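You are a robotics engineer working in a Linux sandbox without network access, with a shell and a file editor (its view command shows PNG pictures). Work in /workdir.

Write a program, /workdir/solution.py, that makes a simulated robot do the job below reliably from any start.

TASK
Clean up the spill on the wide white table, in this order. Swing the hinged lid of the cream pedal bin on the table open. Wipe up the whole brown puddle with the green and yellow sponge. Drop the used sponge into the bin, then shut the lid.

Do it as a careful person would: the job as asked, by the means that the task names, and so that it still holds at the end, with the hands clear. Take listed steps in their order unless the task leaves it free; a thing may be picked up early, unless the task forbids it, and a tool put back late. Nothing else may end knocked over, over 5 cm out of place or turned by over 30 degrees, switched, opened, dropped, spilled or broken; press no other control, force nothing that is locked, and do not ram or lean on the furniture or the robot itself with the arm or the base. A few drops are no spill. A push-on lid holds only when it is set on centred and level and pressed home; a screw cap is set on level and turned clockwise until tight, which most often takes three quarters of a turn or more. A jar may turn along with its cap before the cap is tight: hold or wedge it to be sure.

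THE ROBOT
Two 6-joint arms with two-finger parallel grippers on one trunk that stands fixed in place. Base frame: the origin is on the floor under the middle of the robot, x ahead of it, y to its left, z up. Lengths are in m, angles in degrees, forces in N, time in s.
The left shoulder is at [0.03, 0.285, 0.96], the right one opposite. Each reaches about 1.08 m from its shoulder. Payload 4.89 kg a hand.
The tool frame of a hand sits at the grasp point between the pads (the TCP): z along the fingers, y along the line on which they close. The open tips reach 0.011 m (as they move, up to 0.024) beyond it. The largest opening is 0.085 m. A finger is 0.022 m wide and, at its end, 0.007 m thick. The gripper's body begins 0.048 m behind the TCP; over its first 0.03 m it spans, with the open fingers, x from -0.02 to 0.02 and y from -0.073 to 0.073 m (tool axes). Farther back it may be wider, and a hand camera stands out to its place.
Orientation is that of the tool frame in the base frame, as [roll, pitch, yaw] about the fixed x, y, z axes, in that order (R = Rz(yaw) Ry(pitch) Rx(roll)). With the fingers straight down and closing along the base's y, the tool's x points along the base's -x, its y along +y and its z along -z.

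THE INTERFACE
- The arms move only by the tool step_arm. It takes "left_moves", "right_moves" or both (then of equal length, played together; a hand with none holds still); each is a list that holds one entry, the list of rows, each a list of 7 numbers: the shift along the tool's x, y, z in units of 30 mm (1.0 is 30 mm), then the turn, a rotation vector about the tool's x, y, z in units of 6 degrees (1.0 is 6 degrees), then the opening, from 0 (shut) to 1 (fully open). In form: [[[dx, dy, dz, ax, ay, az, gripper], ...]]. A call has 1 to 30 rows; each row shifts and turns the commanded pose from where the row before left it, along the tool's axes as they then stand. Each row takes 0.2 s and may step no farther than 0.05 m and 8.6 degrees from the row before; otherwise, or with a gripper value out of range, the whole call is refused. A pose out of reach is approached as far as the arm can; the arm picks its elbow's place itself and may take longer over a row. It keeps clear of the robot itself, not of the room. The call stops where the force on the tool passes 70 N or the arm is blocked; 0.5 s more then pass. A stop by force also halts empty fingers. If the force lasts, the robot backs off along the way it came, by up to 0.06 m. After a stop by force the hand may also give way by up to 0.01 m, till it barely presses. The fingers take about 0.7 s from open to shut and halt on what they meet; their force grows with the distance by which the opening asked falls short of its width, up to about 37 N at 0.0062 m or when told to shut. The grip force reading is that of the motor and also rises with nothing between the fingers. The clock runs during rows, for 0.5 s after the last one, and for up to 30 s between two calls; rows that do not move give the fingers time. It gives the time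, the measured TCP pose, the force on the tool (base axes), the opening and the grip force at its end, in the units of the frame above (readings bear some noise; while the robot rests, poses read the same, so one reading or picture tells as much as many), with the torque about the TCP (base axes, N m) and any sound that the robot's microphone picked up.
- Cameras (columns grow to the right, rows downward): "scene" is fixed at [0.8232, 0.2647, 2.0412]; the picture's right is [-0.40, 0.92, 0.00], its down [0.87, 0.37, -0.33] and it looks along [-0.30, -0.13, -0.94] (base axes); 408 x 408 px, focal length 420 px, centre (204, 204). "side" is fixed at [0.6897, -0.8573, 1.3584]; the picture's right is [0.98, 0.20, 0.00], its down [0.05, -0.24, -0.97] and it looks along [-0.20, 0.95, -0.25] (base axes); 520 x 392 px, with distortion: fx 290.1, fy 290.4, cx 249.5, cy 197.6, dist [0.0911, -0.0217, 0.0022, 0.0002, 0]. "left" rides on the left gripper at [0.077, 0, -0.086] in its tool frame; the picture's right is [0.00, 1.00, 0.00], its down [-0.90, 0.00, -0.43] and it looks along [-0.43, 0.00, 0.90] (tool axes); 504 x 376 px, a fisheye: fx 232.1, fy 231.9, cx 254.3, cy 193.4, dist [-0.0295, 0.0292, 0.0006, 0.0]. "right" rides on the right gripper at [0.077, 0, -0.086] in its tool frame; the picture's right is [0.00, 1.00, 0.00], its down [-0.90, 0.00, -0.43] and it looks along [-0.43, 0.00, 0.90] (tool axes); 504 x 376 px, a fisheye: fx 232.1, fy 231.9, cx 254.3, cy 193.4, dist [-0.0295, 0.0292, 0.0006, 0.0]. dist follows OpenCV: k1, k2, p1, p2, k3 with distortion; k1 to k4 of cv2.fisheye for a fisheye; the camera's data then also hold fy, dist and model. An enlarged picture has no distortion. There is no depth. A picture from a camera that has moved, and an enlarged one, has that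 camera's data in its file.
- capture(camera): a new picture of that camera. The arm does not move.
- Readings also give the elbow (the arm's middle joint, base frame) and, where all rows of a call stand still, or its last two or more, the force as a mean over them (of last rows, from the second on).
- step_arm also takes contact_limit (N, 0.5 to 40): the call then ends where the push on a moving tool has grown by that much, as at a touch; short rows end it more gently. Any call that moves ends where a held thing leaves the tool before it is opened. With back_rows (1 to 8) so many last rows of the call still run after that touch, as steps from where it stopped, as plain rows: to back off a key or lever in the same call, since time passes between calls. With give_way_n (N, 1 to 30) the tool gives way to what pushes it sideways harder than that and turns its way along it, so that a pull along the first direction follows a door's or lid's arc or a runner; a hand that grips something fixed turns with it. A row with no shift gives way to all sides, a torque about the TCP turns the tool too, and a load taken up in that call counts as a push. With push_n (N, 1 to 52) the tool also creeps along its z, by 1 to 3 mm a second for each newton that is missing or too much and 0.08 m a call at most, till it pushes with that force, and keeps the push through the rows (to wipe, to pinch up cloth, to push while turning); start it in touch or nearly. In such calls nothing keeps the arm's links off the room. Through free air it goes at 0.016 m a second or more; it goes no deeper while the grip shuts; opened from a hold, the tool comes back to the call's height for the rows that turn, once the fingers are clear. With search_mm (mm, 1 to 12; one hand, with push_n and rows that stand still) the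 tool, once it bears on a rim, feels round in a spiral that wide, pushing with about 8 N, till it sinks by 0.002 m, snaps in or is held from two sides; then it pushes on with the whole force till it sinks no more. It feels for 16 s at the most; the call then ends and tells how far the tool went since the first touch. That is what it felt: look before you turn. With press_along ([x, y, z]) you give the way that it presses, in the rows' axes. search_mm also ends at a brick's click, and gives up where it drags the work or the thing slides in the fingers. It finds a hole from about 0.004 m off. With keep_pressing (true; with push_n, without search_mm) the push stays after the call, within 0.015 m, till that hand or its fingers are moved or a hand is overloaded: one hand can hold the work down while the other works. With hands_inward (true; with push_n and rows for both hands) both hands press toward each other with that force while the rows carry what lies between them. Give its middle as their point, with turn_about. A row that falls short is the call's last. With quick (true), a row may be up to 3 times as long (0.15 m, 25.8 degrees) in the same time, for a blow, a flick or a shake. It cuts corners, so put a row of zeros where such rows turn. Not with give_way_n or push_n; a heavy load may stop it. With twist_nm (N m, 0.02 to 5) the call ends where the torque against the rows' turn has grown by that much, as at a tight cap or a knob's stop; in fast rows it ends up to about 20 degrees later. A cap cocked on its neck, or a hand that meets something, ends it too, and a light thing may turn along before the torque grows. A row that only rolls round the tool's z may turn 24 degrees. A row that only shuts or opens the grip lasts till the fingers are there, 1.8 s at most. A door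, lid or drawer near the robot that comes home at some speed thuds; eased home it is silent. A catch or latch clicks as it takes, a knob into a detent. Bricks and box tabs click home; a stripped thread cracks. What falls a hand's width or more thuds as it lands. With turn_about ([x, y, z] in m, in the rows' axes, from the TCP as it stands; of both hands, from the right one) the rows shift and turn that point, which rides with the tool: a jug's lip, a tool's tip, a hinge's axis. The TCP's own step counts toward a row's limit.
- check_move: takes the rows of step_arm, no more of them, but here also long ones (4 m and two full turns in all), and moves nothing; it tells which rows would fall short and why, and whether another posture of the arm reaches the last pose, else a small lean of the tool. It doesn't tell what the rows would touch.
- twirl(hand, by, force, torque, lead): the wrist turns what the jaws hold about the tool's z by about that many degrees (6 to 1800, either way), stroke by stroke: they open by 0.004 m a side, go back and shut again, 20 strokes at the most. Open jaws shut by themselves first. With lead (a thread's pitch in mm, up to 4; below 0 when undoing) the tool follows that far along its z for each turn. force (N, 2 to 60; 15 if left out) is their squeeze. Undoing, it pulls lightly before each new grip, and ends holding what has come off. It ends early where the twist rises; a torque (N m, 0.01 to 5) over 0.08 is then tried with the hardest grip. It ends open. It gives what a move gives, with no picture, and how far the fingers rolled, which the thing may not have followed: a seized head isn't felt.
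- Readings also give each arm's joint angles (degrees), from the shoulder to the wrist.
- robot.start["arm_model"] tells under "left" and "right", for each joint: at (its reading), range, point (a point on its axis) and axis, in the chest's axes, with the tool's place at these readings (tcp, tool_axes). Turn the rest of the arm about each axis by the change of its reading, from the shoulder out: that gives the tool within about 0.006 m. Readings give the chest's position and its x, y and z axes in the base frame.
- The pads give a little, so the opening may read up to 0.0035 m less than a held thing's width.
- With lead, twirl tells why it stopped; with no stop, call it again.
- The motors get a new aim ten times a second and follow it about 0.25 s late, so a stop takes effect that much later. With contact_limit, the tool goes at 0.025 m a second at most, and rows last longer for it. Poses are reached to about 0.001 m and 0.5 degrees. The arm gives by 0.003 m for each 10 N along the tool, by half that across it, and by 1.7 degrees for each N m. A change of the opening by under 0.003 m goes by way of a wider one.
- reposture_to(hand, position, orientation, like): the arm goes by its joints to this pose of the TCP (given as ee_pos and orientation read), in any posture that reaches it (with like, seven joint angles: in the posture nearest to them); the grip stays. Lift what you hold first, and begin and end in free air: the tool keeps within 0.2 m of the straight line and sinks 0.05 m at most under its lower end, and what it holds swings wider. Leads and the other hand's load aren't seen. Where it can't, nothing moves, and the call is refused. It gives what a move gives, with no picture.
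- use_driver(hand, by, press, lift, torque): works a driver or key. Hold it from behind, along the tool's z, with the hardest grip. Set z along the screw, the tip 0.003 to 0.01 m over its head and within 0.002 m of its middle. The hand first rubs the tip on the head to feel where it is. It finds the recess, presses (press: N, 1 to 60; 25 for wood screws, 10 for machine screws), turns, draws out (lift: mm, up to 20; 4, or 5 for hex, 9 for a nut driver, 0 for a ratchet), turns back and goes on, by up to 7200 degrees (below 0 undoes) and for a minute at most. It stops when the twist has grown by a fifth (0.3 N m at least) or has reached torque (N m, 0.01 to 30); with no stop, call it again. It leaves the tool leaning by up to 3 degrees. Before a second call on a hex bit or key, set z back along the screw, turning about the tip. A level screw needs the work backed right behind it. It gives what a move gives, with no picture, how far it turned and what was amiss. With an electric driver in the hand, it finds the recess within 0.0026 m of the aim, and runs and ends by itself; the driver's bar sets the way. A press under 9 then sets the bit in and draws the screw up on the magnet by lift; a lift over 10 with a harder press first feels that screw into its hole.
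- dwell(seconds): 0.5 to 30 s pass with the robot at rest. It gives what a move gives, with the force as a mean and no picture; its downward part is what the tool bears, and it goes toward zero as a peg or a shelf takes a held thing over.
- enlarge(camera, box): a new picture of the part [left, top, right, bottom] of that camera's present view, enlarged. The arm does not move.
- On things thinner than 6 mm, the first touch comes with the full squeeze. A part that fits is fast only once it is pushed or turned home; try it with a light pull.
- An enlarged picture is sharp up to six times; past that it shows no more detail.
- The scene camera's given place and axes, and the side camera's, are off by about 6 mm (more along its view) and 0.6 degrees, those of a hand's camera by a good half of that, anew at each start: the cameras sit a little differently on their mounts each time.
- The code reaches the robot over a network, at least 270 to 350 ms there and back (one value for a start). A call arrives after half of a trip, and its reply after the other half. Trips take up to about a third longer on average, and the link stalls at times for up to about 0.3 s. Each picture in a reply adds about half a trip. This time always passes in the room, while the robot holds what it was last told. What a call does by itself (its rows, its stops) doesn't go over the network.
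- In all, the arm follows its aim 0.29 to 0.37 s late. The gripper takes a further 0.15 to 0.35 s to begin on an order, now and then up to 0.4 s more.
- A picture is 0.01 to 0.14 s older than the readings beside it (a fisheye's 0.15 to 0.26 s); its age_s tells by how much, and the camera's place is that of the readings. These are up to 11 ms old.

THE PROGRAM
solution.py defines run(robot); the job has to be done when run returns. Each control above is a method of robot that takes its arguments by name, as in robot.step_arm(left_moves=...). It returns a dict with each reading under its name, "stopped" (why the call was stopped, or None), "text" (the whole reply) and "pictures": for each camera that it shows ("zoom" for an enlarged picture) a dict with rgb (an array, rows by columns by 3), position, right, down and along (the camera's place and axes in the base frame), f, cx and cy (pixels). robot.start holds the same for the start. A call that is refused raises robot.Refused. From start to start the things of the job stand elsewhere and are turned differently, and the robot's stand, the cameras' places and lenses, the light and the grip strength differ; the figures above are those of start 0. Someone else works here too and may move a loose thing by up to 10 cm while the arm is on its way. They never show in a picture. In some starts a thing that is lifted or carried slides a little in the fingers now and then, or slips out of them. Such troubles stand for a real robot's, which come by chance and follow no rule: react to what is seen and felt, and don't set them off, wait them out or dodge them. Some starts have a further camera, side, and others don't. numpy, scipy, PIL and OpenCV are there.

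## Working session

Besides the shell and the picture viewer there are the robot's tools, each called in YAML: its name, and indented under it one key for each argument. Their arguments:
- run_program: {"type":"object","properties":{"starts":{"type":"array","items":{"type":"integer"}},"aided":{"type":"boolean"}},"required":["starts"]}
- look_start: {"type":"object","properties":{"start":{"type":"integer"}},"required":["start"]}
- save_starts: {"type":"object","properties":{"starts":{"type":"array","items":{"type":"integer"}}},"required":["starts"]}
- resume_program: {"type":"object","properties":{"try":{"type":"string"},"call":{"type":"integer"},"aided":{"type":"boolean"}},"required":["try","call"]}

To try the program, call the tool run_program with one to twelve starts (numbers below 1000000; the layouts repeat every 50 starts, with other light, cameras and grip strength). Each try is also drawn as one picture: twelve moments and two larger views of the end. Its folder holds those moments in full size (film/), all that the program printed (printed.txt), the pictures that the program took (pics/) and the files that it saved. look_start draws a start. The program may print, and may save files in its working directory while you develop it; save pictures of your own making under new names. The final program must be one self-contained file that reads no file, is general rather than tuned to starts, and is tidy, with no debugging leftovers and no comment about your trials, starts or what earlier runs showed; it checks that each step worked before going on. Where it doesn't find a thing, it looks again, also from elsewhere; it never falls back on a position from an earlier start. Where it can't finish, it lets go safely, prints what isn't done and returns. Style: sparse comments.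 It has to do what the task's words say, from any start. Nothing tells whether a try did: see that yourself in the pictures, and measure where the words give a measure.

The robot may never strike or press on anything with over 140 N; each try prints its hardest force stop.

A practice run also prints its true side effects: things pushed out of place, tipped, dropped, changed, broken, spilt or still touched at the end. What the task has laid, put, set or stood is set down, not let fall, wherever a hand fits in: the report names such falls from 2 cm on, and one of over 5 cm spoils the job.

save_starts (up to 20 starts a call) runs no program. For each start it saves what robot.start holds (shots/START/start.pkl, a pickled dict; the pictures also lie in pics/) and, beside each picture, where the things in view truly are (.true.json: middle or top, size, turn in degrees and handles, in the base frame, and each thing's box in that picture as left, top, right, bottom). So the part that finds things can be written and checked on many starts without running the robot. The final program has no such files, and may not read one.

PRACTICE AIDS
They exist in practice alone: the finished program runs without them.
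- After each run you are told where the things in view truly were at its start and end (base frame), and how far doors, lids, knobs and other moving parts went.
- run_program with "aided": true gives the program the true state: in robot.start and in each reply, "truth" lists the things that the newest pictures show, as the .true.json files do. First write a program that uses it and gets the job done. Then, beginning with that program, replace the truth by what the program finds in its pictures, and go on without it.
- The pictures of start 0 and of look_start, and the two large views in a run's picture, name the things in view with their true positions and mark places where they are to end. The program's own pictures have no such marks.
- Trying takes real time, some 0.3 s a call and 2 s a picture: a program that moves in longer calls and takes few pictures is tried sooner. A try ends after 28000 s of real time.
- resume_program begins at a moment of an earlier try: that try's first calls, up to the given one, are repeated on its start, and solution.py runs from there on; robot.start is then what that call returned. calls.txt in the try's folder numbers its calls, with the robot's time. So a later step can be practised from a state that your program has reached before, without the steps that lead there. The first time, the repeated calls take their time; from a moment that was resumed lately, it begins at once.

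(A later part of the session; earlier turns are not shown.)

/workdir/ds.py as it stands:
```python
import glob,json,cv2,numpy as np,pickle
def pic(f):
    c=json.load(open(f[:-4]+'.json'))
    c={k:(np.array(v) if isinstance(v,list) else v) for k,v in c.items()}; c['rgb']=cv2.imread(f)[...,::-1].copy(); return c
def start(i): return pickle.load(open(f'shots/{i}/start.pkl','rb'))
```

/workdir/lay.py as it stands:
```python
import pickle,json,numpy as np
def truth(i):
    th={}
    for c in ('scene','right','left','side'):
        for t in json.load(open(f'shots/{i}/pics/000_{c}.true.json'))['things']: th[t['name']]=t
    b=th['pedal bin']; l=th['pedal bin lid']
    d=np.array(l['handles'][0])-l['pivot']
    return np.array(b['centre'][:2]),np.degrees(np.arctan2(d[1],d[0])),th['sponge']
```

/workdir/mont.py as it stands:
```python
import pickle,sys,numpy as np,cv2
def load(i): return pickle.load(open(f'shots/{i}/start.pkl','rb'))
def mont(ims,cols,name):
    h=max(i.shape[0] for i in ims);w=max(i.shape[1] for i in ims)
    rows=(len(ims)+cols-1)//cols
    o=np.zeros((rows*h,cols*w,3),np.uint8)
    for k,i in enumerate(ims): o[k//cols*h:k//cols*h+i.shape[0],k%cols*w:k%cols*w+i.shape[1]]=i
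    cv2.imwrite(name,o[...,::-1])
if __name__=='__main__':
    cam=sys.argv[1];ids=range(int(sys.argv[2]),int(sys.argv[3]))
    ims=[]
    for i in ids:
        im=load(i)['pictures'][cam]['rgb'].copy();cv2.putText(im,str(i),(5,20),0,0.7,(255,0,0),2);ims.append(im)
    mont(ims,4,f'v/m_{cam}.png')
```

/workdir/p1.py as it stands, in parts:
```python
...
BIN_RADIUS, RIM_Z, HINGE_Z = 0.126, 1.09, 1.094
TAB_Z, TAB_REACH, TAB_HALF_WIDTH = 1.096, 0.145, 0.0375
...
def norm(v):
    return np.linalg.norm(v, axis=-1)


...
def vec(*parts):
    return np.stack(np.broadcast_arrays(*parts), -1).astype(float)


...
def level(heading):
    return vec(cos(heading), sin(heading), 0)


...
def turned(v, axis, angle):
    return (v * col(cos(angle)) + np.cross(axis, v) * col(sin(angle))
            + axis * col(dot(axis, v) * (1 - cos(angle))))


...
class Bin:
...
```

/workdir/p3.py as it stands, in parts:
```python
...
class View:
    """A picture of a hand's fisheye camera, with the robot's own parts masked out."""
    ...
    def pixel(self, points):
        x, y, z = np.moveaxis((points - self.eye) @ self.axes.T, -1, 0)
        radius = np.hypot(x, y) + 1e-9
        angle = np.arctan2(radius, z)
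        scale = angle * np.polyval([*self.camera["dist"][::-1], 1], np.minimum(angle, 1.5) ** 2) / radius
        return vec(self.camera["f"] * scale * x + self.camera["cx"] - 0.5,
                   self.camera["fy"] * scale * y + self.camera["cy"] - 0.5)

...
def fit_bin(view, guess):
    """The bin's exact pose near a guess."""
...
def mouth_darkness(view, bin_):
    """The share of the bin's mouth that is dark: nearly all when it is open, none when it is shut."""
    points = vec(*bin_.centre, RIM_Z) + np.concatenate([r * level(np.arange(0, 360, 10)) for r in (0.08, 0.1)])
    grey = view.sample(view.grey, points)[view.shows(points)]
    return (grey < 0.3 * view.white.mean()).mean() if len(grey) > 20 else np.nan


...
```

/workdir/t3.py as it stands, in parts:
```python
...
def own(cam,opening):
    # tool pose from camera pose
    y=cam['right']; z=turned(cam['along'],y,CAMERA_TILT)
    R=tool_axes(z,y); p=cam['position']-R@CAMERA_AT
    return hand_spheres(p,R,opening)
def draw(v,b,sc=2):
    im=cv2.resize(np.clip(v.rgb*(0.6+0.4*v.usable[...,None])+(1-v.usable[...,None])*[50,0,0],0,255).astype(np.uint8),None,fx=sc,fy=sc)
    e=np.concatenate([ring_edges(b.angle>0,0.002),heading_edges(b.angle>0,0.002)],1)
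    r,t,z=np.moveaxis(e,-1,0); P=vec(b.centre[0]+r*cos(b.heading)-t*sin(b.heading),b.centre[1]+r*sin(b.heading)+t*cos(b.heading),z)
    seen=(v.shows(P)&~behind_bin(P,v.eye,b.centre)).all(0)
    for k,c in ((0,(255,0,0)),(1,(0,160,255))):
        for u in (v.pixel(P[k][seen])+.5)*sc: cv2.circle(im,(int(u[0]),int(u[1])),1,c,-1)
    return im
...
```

```bash
cd /workdir && cat p4.py dbg.py build.sh
```

```text
from p3 import *


# ---------------------------------------------------------------- the job

REST = {hand: (np.array([0.33, 0.58 * side, 1.3]), pointing_down(180 - 60 * side, 35, -60 * side))
        for hand, side in SIDE.items()}
LOOKOUTS = [(0.68, -0.3), (0.68, 0.0), (0.68, -0.6), (0.68, 0.3), (0.68, 0.6)]
OPENING_ANGLES = [0, 2, *np.arange(5, 82, 4), 84, 86.5, 88.5, LID_OPEN, LID_OPEN]
SHUTTING_ANGLES = [*np.arange(LID_OPEN, 60, -2.5), *np.arange(60, 5, -4), 6, 4.5, 3.5, 3,
                   *np.arange(2.5, -1.3, -0.15)]


class Job:
    def __init__(self, robot):
        self.arms = Arms(robot)
        self.holder = None  # the hand that holds the sponge
        self.sponge_width = SPONGE_WIDTH
        self.puddle = self.wet = None  # points of the whole puddle, and of what is left of it
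        self.bare_places = []
        self.seen_from_rest = {}
        self.wiping_rounds = 0
        self.let_go_over_bin = False
        self.bin = search_bin([self.view(hand) for hand in SIDE], 0.0)
        self.bin_is_known = False

    # Getting about.

    def room(self, hand):
        resting = whole_arm(OTHER[hand], joints_for(OTHER[hand], *REST[OTHER[hand]]))
        return Room(hand, self.bin, resting, self.arms.opening[hand], hand == self.holder)

    def check_grip(self):
        if self.holder and self.arms.reading[f"{self.holder}_grip_force"] < 1.5:
            self.holder = None
            raise Failed("the sponge is not in the fingers")

    def check(self, holds, complaint):
        self.check_grip()
        if not holds:
            raise Failed(complaint)

    def choose_hand(self, plan, hand=None):
        """The given hand, else the one with the better plan, and its best few choices."""
        plans = {side: choices for side in ([hand] if hand else SIDE) if (choices := plan(self.room(side)))}
        self.check(plans, "the place is out of reach")
        hand = max(plans, key=lambda side: plans[side][0][0] - 0.2 * self.arms.is_at(side, REST[side]))
        return hand, [choice for _, choice in plans[hand][:60:20]]

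    def travel(self, hand, goals):
        """Go round all obstacles to the first of the poses to which there is a way."""
        other_arm = whole_arm(OTHER[hand], self.arms.joints(OTHER[hand]))
        for goal in goals:
            spots = tuple(place[:2] for place in (self.arms.aim[hand][0], goal[0]) if place[2] < HOVER_Z + 0.1)
            room = replace(self.room(hand), other_arm=other_arm, work_spots=spots, lowest=HOVER_Z - 0.08)
            path = find_path(room, self.arms.joints(hand), joints_for(hand, *goal))
            if path:
                arrived = self.arms.follow_joints(hand, path) and self.arms.is_at(hand, goal)
                return self.check(arrived, f"the {hand} arm was stopped on its way")
        raise NoWay(f"the {hand} arm has no free way")

    def rest(self, *hands):
        for hand in hands:
            if not self.arms.is_at(hand, REST[hand]):
                self.travel(hand, [REST[hand]])

    def move(self, hand, *goals):
        self.rest(OTHER[hand])
        self.travel(hand, goals)

    def set_height(self, hand, z, **options):
        return self.arms.shift(hand, (z - self.arms.aim[hand][0][2]) * UP, **options)

    def recover(self):
        """Open the empty hands and lift the hands off the table."""
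        for hand in SIDE:
            if hand != self.holder:
                self.arms.grip(hand, FULL_OPENING)
            if self.arms.aim[hand][0][2] < HOVER_Z - 0.01:
                self.set_height(hand, HOVER_Z)

    # Looking.

    def view(self, hand):
        parts = [whole_arm(side, self.arms.joints(side)) for side in SIDE]
        if self.holder:
            parts.append(hand_spheres(*self.arms.pose(self.holder), 0, sponge=True))
        return View(self.arms.capture(hand), joined(parts))

    def look(self, target, near, along=-UP, right=None, hand=None):
        """Bring a camera over the target; gives its hand and its view."""
        hand, choices = self.choose_hand(
            lambda room: view_choices(room, self.arms.joints(room.hand), target, near, along, right),
            self.holder or hand)
        self.move(hand, *(view_pose(self.room(hand), target, choice) for choice in choices))
        return hand, self.view(hand)

    def survey(self):
        """Views from where the hands are, then from all over the table."""
        for hand in ("right", "left"):
            yield self.view(hand)
        for place in LOOKOUTS:
            yield self.look(vec(*place, TABLE_Z), 0.5)[1]

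    # The bin.

    def look_into_bin(self):
        """Look down on the bin and note whether its lid is open."""
        view = self.look(vec(*self.bin.centre, RIM_Z), 0.28)[1]
        darkness = mouth_darkness(view, self.bin)
        dbg('darkness', darkness)
        self.bin_is_known &= darkness < 0.15 or darkness > 0.85
        self.bin = replace(self.bin, angle=LID_OPEN if darkness > 0.5 else 0.0)
        return view

    def find_bin(self):
        if self.bin_is_known:
            return
        if self.holder:
            self.lay_sponge_down()
        self.rest("right", "left")
        views = [self.view(hand) for hand in SIDE]
        self.bin = search_bin(views, self.bin.angle)
        self.bare_places = bare_places(views, self.bin)
        self.seen_from_rest = {hand: body_place(view, self.bin.centre) for hand, view in zip(SIDE, views)}
        dbgbin('rest', self.bin)
        views.append(self.look_into_bin())
        self.bin = orient_bin(views, self.bin)
        dbgbin('top', self.bin)

        # Two close views, one upside down, cancel the error of the camera's mount.
        front = level(self.bin.heading)
        if self.bin.angle:
            sight = vec(*self.bin.centre, RIM_Z), 0.28, -UP
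        else:
            sight = vec(*self.bin.centre, TAB_Z) + BIN_RADIUS * front, 0.2, -cos(28) * UP - sin(28) * front
        hand, first = self.look(*sight)
        second = self.look(*sight, right=-first.axes[0], hand=hand)[1]
        one, two = fit_bin(first, self.bin), fit_bin(second, self.bin)
        dbgbin('one', one, clarity(first, one))
        dbgbin('two', two, clarity(second, two))
        agreed = norm(one.centre - two.centre) < 0.025 and abs(one.heading - two.heading) < 8
        self.check(agreed and clarity(first, one) + clarity(second, two) > 0.5, "the bin was not made out")
        self.bin = Bin((one.centre + two.centre) / 2, (one.heading + two.heading) / 2, one.angle)
        self.bin_is_known = True
        dbgbin('mean', self.bin)

    def check_bin(self, hand):
        """See with a resting hand's camera that the bin still stands where it was measured."""
        expected = self.seen_from_rest[hand]
        if norm(body_place(self.view(hand), expected, trust=3) - expected) > 0.01:
            self.bin_is_known = False
            raise Failed("the bin is not where it was")

    def swing_lid(self, angle):
        shutting = angle == 0
        hand, (style, *_) = self.choose_hand(lambda room: lid_styles(room, shutting))
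        dbg('lid', hand, style)

        def poses(angles, slack=0.0, back=0.0):
            return list(zip(*cage_poses(self.bin, style, shutting, np.array(angles), slack, back)[:2]))

        self.arms.grip(hand, FULL_OPENING if shutting else CAGE_OPENING)
        self.move(hand, *poses([self.bin.angle], 0.5, STAND_OFF))
        self.check_bin(OTHER[hand])
        swung = self.arms.follow(hand, poses([self.bin.angle], 0.5), step=0.005, contact_limit=3)
        if swung:
            self.arms.grip(hand, CAGE_OPENING)
            swung = self.arms.follow(hand, poses(SHUTTING_ANGLES if shutting else OPENING_ANGLES))
            dbg('swung', self.arms.reading[hand + '_ft_force'])
        if swung:
            self.bin = replace(self.bin, angle=angle)
            self.arms.follow(hand, poses([angle], 0.5), step=0.012)
        self.arms.shift(hand, -STAND_OFF * self.arms.aim[hand][1][:, 2], step=0.012)
        self.arms.grip(hand, FULL_OPENING)
        self.bin_is_known = swung
        self.check(swung, "the hand met something at the lid")

    def set_lid(self, angle):
        self.find_bin()
        if self.bin.angle != angle:
            self.swing_lid(angle)
            self.look_into_bin()
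        self.bin_is_known &= self.bin.angle == angle
        self.check(self.bin_is_known, "the lid did not follow the hand")

    # The sponge.

    def seek_sponge(self):
        found = filter(None, map(find_sponge, self.survey()))
        return next((sponge for sponge in found if norm(sponge.centre - self.bin.centre) > BIN_RADIUS), None)

    def sees_sponge_in_bin(self):
        view = self.look_into_bin()
        self.check(self.bin.angle and self.bin_is_known, "the lid is no longer open")
        return sponge_in_bin(view, self.bin)

    def pick_sponge(self, sponge, purpose, hand=None):
        """Take the sponge with a hand that also has a plan for its purpose."""
        def plan(room):
            uses = purpose(room)
            return uses and [(score + uses[0][0], choice) for score, choice in grasp_choices(room, sponge)]

        self.check(sponge, "the sponge was not found")
        hand, (choice, *_) = self.choose_hand(plan, hand)
        dbg('grasp', hand, choice, sponge.centre, round(sponge.heading), sponge.width)
        self.move(hand, grasp_pose(sponge, choice, HOVER_Z))
        for z, options in ((TABLE_Z + sponge.height + 0.05, {}), (GRASP_Z, {"step": 0.005, "contact_limit": 3})):
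            seen = find_sponge(self.view(hand), near=sponge.centre)
            dbg('seen', seen and (seen.centre, round(seen.heading), seen.width))
            self.check(seen and seen.is_like(sponge), "the sponge is not where it was")
            sponge = seen
            self.arms.follow(hand, [grasp_pose(sponge, choice, self.arms.aim[hand][0][2])])
            self.check(self.set_height(hand, z, **options), "the hand met something over the sponge")
        self.arms.grip(hand, SQUEEZE * sponge.width)
        self.holder, self.sponge_width, self.let_go_over_bin = hand, sponge.width, False
        self.check(self.set_height(hand, HOVER_Z, step=0.025), "the sponge could not be lifted")
        dbg('held', self.arms.reading[hand + '_grip_force'], self.arms.reading[hand + '_opening'])

    def touch_table(self, place, axes):
        """Bring the held sponge down on the table; False if it does not stand out of the fingers."""
        self.move(self.holder, (vec(*place[:2], HOVER_Z), axes))
        self.check(self.set_height(self.holder, GRASP_Z + 0.03), "the hand met something over the table")
        touched = not self.set_height(self.holder, GRASP_Z - 0.004, step=0.002, contact_limit=1.5)
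        self.check_grip()
        dbg('touch', touched, self.arms.aim[self.holder][0])
        return touched

    def release(self):
        self.holder = None
        self.recover()

    def lay_sponge_down(self, taker=None):
        spot = laying_place(self.bare_places, self.room(self.holder), taker and self.room(taker))
        self.check(spot, "there is no place to lay the sponge down")
        self.touch_table(*spot)
        self.release()

    def carry_to_bin(self, least_score):
        """Bring the sponge over the mouth; False if this hand has no good way there."""
        choices = drop_choices(self.room(self.holder))
        dbg('drop', self.holder, choices and choices[0][1], choices and choices[0][0])
        try:
            self.move(self.holder, *(drop_pose(self.bin, choice)
                                     for score, choice in choices[:60:20] if score > least_score))
        except NoWay:
            return False
        return True

    # The puddle.

    def measure_puddle(self):
        for view in self.survey():
            rough = find_puddle(view, self.bin)
            if rough is not None:
                close = find_puddle(self.look(vec(*rough.mean(0), TABLE_Z), 0.3)[1], self.bin)
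                if close is not None and norm(close.mean(0) - rough.mean(0)) < 0.04:
                    dbg('puddle', rough.mean(0), len(rough), close.mean(0), len(close))
                    return close if len(close) > 0.85 * len(rough) else np.vstack([rough, close])
        raise Failed("the puddle was not found")

    def wipe(self, spots):
        """Wipe over the spots and back; later rounds go closer to the bin."""
        def plan(room):
            gap = 0.002 - 0.005 * min(self.wiping_rounds, 3)
            return wiping_choices(room, self.arms.joints(room.hand), spots, self.sponge_width, gap)

        if not self.holder:
            self.pick_sponge(self.seek_sponge(), plan)
        hand, ((path, axes), *_) = self.choose_hand(plan, self.holder)
        self.check_bin(OTHER[hand])
        if not self.touch_table(path[0], axes):
            self.release()
            raise Failed("the sponge has slid up between the fingers")
        path[:, 2] = self.arms.aim[hand][0][2]
        self.wiping_rounds += 1
        finished = self.arms.follow(hand, [(point, axes) for point in path[1:]], push_n=WIPE_FORCE)
        dbg('wiped', finished, len(path), self.arms.aim[hand][0], self.arms.reading[hand + '_grip_force'])
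        self.check(self.set_height(hand, HOVER_Z) and finished, "the wiping was stopped")

    def leftovers(self):
        target = vec(*self.puddle.mean(0), TABLE_Z)
        away = level(bearing(target - vec(*self.bin.centre, 0)))
        for tilt in (0, 25):
            spots = wet_spots(self.look(target, 0.32, -cos(tilt) * UP - sin(tilt) * away)[1], self.puddle, self.bin)
            dbg('wet', None if spots is None else len(spots))
            if spots is not None:
                return spots
        raise Failed("the puddle's place is out of sight")

    # The steps. Each can be called again after it has failed.

    def open_lid(self):
        self.set_lid(LID_OPEN)

    def wipe_puddle(self):
        self.set_lid(LID_OPEN)
        if self.puddle is None:
            self.puddle = self.wet = self.measure_puddle()
        for _ in range(3):
            self.wipe(self.wet)
            self.wet = self.leftovers()
            if not len(self.wet):
                return
            self.puddle = np.vstack([self.puddle, self.wet])
        self.lay_sponge_down()
        raise Failed("some of the puddle is left")

    def discard_sponge(self):
        self.set_lid(LID_OPEN)
        if not self.holder:
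            if self.sees_sponge_in_bin():
                return
            sponge = self.seek_sponge()
            if sponge is None and self.let_go_over_bin:  # it lies in the dark of the bin
                return
            self.pick_sponge(sponge, drop_choices)
        if not self.carry_to_bin(least_score=0.2):
            taker = OTHER[self.holder]
            self.lay_sponge_down(taker)
            self.pick_sponge(self.seek_sponge(), drop_choices, taker)
            self.check(self.carry_to_bin(least_score=-np.inf), "the bin's mouth is out of reach")
        self.check_bin(OTHER[self.holder])
        self.release()
        self.let_go_over_bin = True
        self.check(self.sees_sponge_in_bin(), "the sponge is not seen in the bin")

    def shut_lid(self):
        self.set_lid(0.0)

    def clear_hands(self):
        if self.holder:
            self.lay_sponge_down()
        self.rest(*SIDE)

    def insist(self, name, step, attempts):
        for attempt in range(attempts):
            try:
                self.recover()
                step()
                return True
            except (Failed, self.arms.robot.Refused) as reason:
                print(f"While {name}: {reason}.")
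        return False


def run(robot):
    job = Job(robot)
    steps = [("opening the lid", job.open_lid, 5), ("wiping up the puddle", job.wipe_puddle, 10),
             ("dropping the sponge into the bin", job.discard_sponge, 8), ("shutting the lid", job.shut_lid, 5)]
    while steps and job.insist(*steps[0]):
        steps.pop(0)
    undone = [name for name, _, _ in steps]
    if not job.insist("clearing the hands", job.clear_hands, 3):
        undone.append("clearing the hands")
    print(f"Not done: {', '.join(undone)}." if undone else "All done.")
np.set_printoptions(precision=3, suppress=True, linewidth=200)
TRUE = {}
QUIET = ('grasp', 'wiped', 'drop', 'darkness', 'seen', 'swung', 'lid', 'held', 'touch', 'puddle')
def dbg(*a):
    if a[0] in QUIET: return
    print(round(TRUE['arms'].reading['t']) if 'arms' in TRUE else '', *a)
def dbgbin(tag, b, share=None):
    if tag != 'mean' and not b.angle: return
    if 'c' in TRUE:
        dbg(tag, ((b.centre - TRUE['c']) * 1000).round(1), round((b.heading - TRUE['th'] + 180) % 360 - 180, 1), b.angle, '' if share is None else round(share, 2))
    else:
        dbg(tag, b.centre, round(b.heading, 1), b.angle, '' if share is None else round(share, 2))
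_init = Arms.__init__
def _init2(self, robot):
    _init(self, Spy(robot)); TRUE['arms'] = self
    tr = robot.start.get('truth')
    if tr:
        tr = {t['name']: t for t in (tr['things'] if isinstance(tr, dict) else tr)}
        TRUE['c'] = np.array(tr['pedal bin']['centre'][:2]); l = tr['pedal bin lid']
        TRUE['th'] = float(bearing(np.array(l['handles'][0]) - l['pivot']))
Arms.__init__ = _init2
class Spy:
    def __init__(s, robot): s.robot = robot; s.start = robot.start; s.Refused = robot.Refused; s.n = 0; s.last = {}
    def __getattr__(s, name):
        def call(**k):
            r = getattr(s.robot, name)(**k); s.n += 1
            for l in r['text'].split('\n'):
                if 'heard' in l: print(round(r['t']), '    #%d' % s.n, l[:150])
            if r.get('stopped') and k.get('contact_limit') != 1.5: print(round(r['t']), '    #%d stop:' % s.n, str(r['stopped'])[:130])
            for t in (r.get('truth') or []) if name == 'step_arm' else []:
                if isinstance(t, dict) and 'centre' in t and t['name'] in ('pedal bin', 'sponge'):
                    c = np.array(t['centre']); old = s.last.get(t['name'], c); s.last[t['name']] = c
                    if norm(c - old) > 0.005 and max(r['left_grip_force'], r['right_grip_force']) < 1.5: print(round(r['t']), '    #%d TRUE' % s.n, t['name'], old, c)
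                    for h in SIDE:
                        if t['name'] == 'sponge' and r[h + '_grip_force'] > 1.5:
                            rel = (c - r[h + '_ee_pos']) @ Rotation.from_euler('xyz', r[h + '_orientation'], degrees=True).as_matrix()
                            was = s.last.get(h, rel); s.last[h] = rel
                            if norm(rel - was) > 0.006: print(round(r['t']), '    #%d SLID' % s.n, was, rel)
                        elif r[h + '_grip_force'] < 1.5: s.last.pop(h, None)
            return r
        return call
#!/bin/bash
# concatenate development files into solution.py
python3 - "$@" <<'P'
import sys,re
o=''
for f in sys.argv[1:]:
    t=open(f).read().split("if __name__==")[0]
    o+=re.sub(r'^from (lib0|kin|feas|p1|p2|p3|p4) import \*\n','',t,flags=re.M)+'\n'
open('solution.py','w').write(o)
P
```

```bash
cd /workdir && cat t3.py && echo ------- && cat t19.py && echo ------ && cat t18.py && echo ----- && cat e7.py && ls runs | tail -40 && cat chk.py && cat inj.py
```

```text
from p3 import *
from ds import *
from lay import truth
from mont import mont
import time,glob
np.set_printoptions(precision=3,suppress=True,linewidth=200)
def wrap(a,m=360): return (a+m/2)%m-m/2
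def own(cam,opening):
    # tool pose from camera pose
    y=cam['right']; z=turned(cam['along'],y,CAMERA_TILT)
    R=tool_axes(z,y); p=cam['position']-R@CAMERA_AT
    return hand_spheres(p,R,opening)
def draw(v,b,sc=2):
    im=cv2.resize(np.clip(v.rgb*(0.6+0.4*v.usable[...,None])+(1-v.usable[...,None])*[50,0,0],0,255).astype(np.uint8),None,fx=sc,fy=sc)
    e=np.concatenate([ring_edges(b.angle>0,0.002),heading_edges(b.angle>0,0.002)],1)
    r,t,z=np.moveaxis(e,-1,0); P=vec(b.centre[0]+r*cos(b.heading)-t*sin(b.heading),b.centre[1]+r*sin(b.heading)+t*cos(b.heading),z)
    seen=(v.shows(P)&~behind_bin(P,v.eye,b.centre)).all(0)
    for k,c in ((0,(255,0,0)),(1,(0,160,255))):
        for u in (v.pixel(P[k][seen])+.5)*sc: cv2.circle(im,(int(u[0]),int(u[1])),1,c,-1)
    return im
if __name__=='__main__':
  ims=[]
  for s in (30,5,15,27):
    c,th,_=truth(s)
    fs=sorted(glob.glob(f'runs/007_start{s}/pics/0[0-9][0-9]_[lr]*.png'))
    fs=[f for f in fs if '/000' not in f]
    for k,f in enumerate(fs):
        cam=pic(f); ang=90. if k in (2,3) else 0.
        v=View(cam,own(cam,0.04 if k in(1,2) else 0.085))
        t=time.time(); b,share=fit_bin(v,Bin(c+[0.008,-0.006],th+(4 if ang==0 else 0),ang))
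        b2,share2=fit_bin(v,Bin(c+[0.008,-0.006],th+180,ang))
        print(s,k,((b.centre-c)*1000).round(1),round(wrap(b.heading-th),1),round(share,2),'wrong',round(share2,2),'dark',round(mouth_darkness(v,b),2),sponge_in_bin(v,b),'%.1f'%(time.time()-t))
        if k in (0,3): ims.append(draw(v,b,1.5))
  mont(ims[:4],2,'v/m.png'); mont(ims[4:],2,'v/m2.png')
-------
from t3 import *
import sys
def pedal(v,b,m):
    t,n=edge_match(v,[*b.centre,b.heading],box_edges(0.14,0.176,0.046,0.787,m)); return round(float(t/max(n,8)),2)
def dark(v,b):
    P=lambda r,t: vec(*b.centre,0)+col(r)*level(b.heading)+col(t)*level(b.heading+90)+0.787*UP
    i=v.sample(v.grey,P(np.repeat([.15,.165],5),np.tile(np.linspace(-.035,.035,5),2))); return round(float(np.median(i)/v.white.mean()),2)
T=[];F=[]
for d in sorted(glob.glob('runs/01[23467]*'))[int(sys.argv[1])::2]:
    s=int(d.split('start')[1]); c,th,_=truth(s%50)
    for f in sorted(glob.glob(d+'/pics/*_[lr]*.png'))[6:(60 if s==35 else 9)]:
        cam=pic(f); v=View(cam,own(cam,0.085))
        for k in (0,180):
            w=vec(*c,TAB_Z)+BIN_RADIUS*level(th+k)-v.eye
            if norm(w)<0.4 and norm(w/norm(w)-turned(v.axes[2],v.axes[0],14))<0.1 and mouth_darkness(v,Bin(c,th))<0.2:
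                b=fit_bin(v,Bin(c,th+k)); o=[pedal(v,b,m) for m in (0.004,0.006,0.01)]+[dark(v,b)]
                if k: print('back',s,o)
                else:
                    T.append(o+[s])
                    F.append([max(pedal(v,replace(b,heading=b.heading+a),m) for a in (-70,-60,-50,-40,40,50,60,70)) for m in (0.004,0.006,0.01)])
T=np.array(T);F=np.array(F); print(len(T),'true min',T.min(0),'max',T.max(0)); print(T[np.argsort(T[:,1])[:4]]); print('false max',F.max(0),np.percentile(F,90,axis=0))
------
from t3 import *
d='runs/017_start35'; c,th,_=truth(35); print(c,th)
fs=sorted(glob.glob(d+'/pics/*_[lr]*.png'))[4:9]
ims=[]
for f in fs:
    cam=pic(f); v=View(cam,own(cam,0.085))
    b=[fit_bin(v,Bin(c,th+k)) for k in (0,180)]
    print(f,[(edge_match(v,[*x.centre,x.heading],heading_edges(False,0.004)),round(x.heading-th)) for x in b])
    ims.append(draw(v,Bin(c,th),1.2))
mont(ims,3,'v/m.png')
-----
from p4 import *
def run(robot):
    job = Job(robot)
    job.insist("finding", job.find_bin, 1)
013_start2021
013_start3024
013_start4030
013_start5032
013_start6038
013_start70019
013_start80022
014_start101
014_start102
014_start106
014_start107
014_start111
014_start112
014_start113
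014_start116
015_start14
015_start20
015_start23
015_start25
015_start26
015_start28
015_start29
015_start31
015_start35
015_start36
015_start4
015_start5
016_start4
017_start14
017_start20
017_start23
017_start25
017_start26
017_start28
017_start29
017_start31
017_start35
017_start36
017_start39
017_start5
"""Per run: puddle before, after-wipe view, in-bin view, last view, film end."""
from t3 import *
import sys,os,json
def tool(cam):
    y=cam['right']; z=turned(cam['along'],y,CAMERA_TILT); R=tool_axes(z,y); return cam['position']-R@CAMERA_AT,R
def plan(v,c,half=0.15):
    P,C,seen=v.plan_view(c,(half,half),2*half/260,TABLE_Z); return np.clip(C[::-1,::-1]*200,0,255).astype(np.uint8)[:260,:260]
def crop(im): return cv2.resize(im[:330,87:417],(260,260),interpolation=cv2.INTER_AREA)
def row(d):
    fs=sorted(f for f in glob.glob(d+'/pics/*.png') if f.endswith(('left.png','right.png')))
    cams=[pic(f) for f in fs]; V=[View(c,own(c,0.085)) for c in cams]
    far=Bin(np.array([5.,5.]),0.)
    pc=next(p for p in (find_puddle(v,far) for v in V[:2]) if p is not None).mean(0)
    T=vec(*pc,TABLE_Z)
    def off(v,deg): 
        w=T-v.eye; w/=norm(w); return norm(w-turned(v.axes[2],v.axes[0],deg))
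    before=[v for v in V if off(v,14)<0.06]; after=[v for v in V if off(v,30)<0.06 and norm(T-v.eye)<0.52]
    tops=[v for v in V if v.eye[2]>1.3 and norm(turned(v.axes[2],v.axes[0],14)+UP)<0.3]
    ims=[plan(before[0] if before else V[1],pc),plan(after[-1],pc) if after else np.zeros((260,260,3),np.uint8)]
    inb=tops[-2].rgb; ims+=[crop((255*(inb/255)**0.45).astype(np.uint8)),crop(tops[-1].rgb.astype(np.uint8))]
    last=cv2.imread(sorted(glob.glob(d+'/film/*.png'))[-1])[...,::-1]; ims.append(cv2.resize(last,(260,260),interpolation=cv2.INTER_AREA))
    ims=[np.ascontiguousarray(i) for i in ims]
    cv2.putText(ims[0],os.path.basename(d),(4,16),0,0.55,(200,0,0),2); return ims
if __name__=='__main__': mont(sum([row(d) for d in sys.argv[1:]],[]),5,'v/m.png')
from p4 import *
# development only: lets the sponge go at chosen moments to exercise the recovery
def _inject():
    call0 = Spy.__getattr__
    def getattr2(s, name):
        call = call0(s, name)
        if name != 'step_arm': return call
        def step(**k):
            job = TRUE.get('job'); hand = job and job.holder; key = hand and hand + '_moves'
            if hand and key in k and PLAN:
                rows = k[key][0]; phase = TRUE.get('phase')
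                if 'push_n' in k: phase = 'wiping'
                if phase == PLAN[0][0] and len(rows) > 3:
                    n = max(1, int(len(rows) * PLAN.pop(0)[1])); g = rows[0][6]
                    r = call(**{**k, key: [rows[:n]]})
                    print(round(r['t']), 'INJECT', phase, np.array(r[hand + '_ee_pos']))
                    call(**{key: [[[0] * 6 + [0.95]] * 2]})
                    if phase == 'wiping': call(**{key: [[[0, 0, -1.5, 0, 0, 0, 0.95]]]})
                    r = dict(call(**{key: [[[0] * 6 + [g]] * 2]})); r['stopped'] = 'slipped'
                    return r
            return call(**k)
        return step
    Spy.__getattr__ = getattr2
    def wrap(name):
        f = getattr(Job, name)
        def g(self, *a, **k):
            TRUE['job'] = self; TRUE['phase'] = name
            try: return f(self, *a, **k)
            finally: TRUE['phase'] = None
        setattr(Job, name, g)
    for n in ('touch_table', 'carry_to_bin', 'leftovers', 'open_lid'): wrap(n)
_inject()
_run = run
def run(robot):
    global PLAN
    rng = np.random.default_rng(int(robot.start['pictures']['scene']['rgb'].sum()))
    PLAN = [[('touch_table', rng.uniform(0.2, 1)), ('carry_to_bin', rng.uniform(0.3, 0.9))],
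            [('wiping', rng.uniform(0.1, 0.9)), ('carry_to_bin', rng.uniform(0.5, 0.95))],
            [('leftovers', rng.uniform(0.3, 1)), ('carry_to_bin', rng.uniform(0.2, 0.8))]][rng.integers(3)]
    print(PLAN)
    _run(robot)
```

View /workdir/start0/pics/000_scene.png

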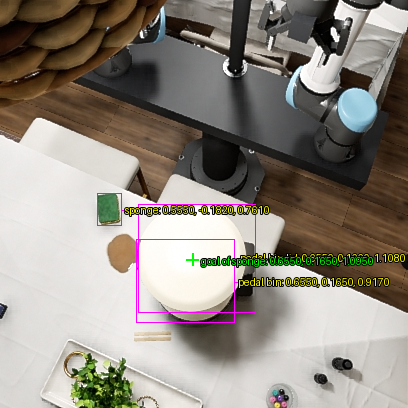

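```bash
cd /workdir && cat > t20.py <<'E'
from t3 import *
import sys
ims=[]
for s in (25,39,35):
    d=f'runs/017_start{s}'; c,th,_=truth(s%50); n=0
    for f in sorted(glob.glob(d+'/pics/*_[lr]*.png'))[6:9]:
        cam=pic(f); v=View(cam,own(cam,0.085))
        for k in (0,180):
            w=vec(*c,TAB_Z)+BIN_RADIUS*level(th+k)-v.eye
            if norm(w)<0.4 and norm(w/norm(w)-turned(v.axes[2],v.axes[0],14))<0.1 and mouth_darkness(v,Bin(c,th))<0.2:
                b=fit_bin(v,Bin(c,th+k)); im=draw(v,b,3)
                u=(v.pixel(vec(*c,0.95)+0.14*level(th+k))*3).astype(int)
                x0=np.clip(u[0]-250,0,im.shape[1]-500); y0=np.clip(u[1]-250,0,im.shape[0]-500)
                ims.append(im[y0:y0+500,x0:x0+500]); print(s,k,f,round(b.heading-th-k,1),(b.centre-c)*1000)
mont(ims,3,'v/m.png')
E
python3 t20.py
```

```text
25 0 runs/017_start25/pics/014_left.png -0.5 [-2.153 -0.477]
25 0 runs/017_start25/pics/017_left.png 1.6 [ 1.962 -4.938]
39 0 runs/017_start39/pics/014_left.png -0.3 [-5.54  -2.364]
39 0 runs/017_start39/pics/017_left.png 1.2 [-0.094  0.251]
35 180 runs/017_start35/pics/014_left.png 2.4 [ 2.052 -7.257]
35 180 runs/017_start35/pics/017_left.png 1.0 [-5.188  1.651]
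```

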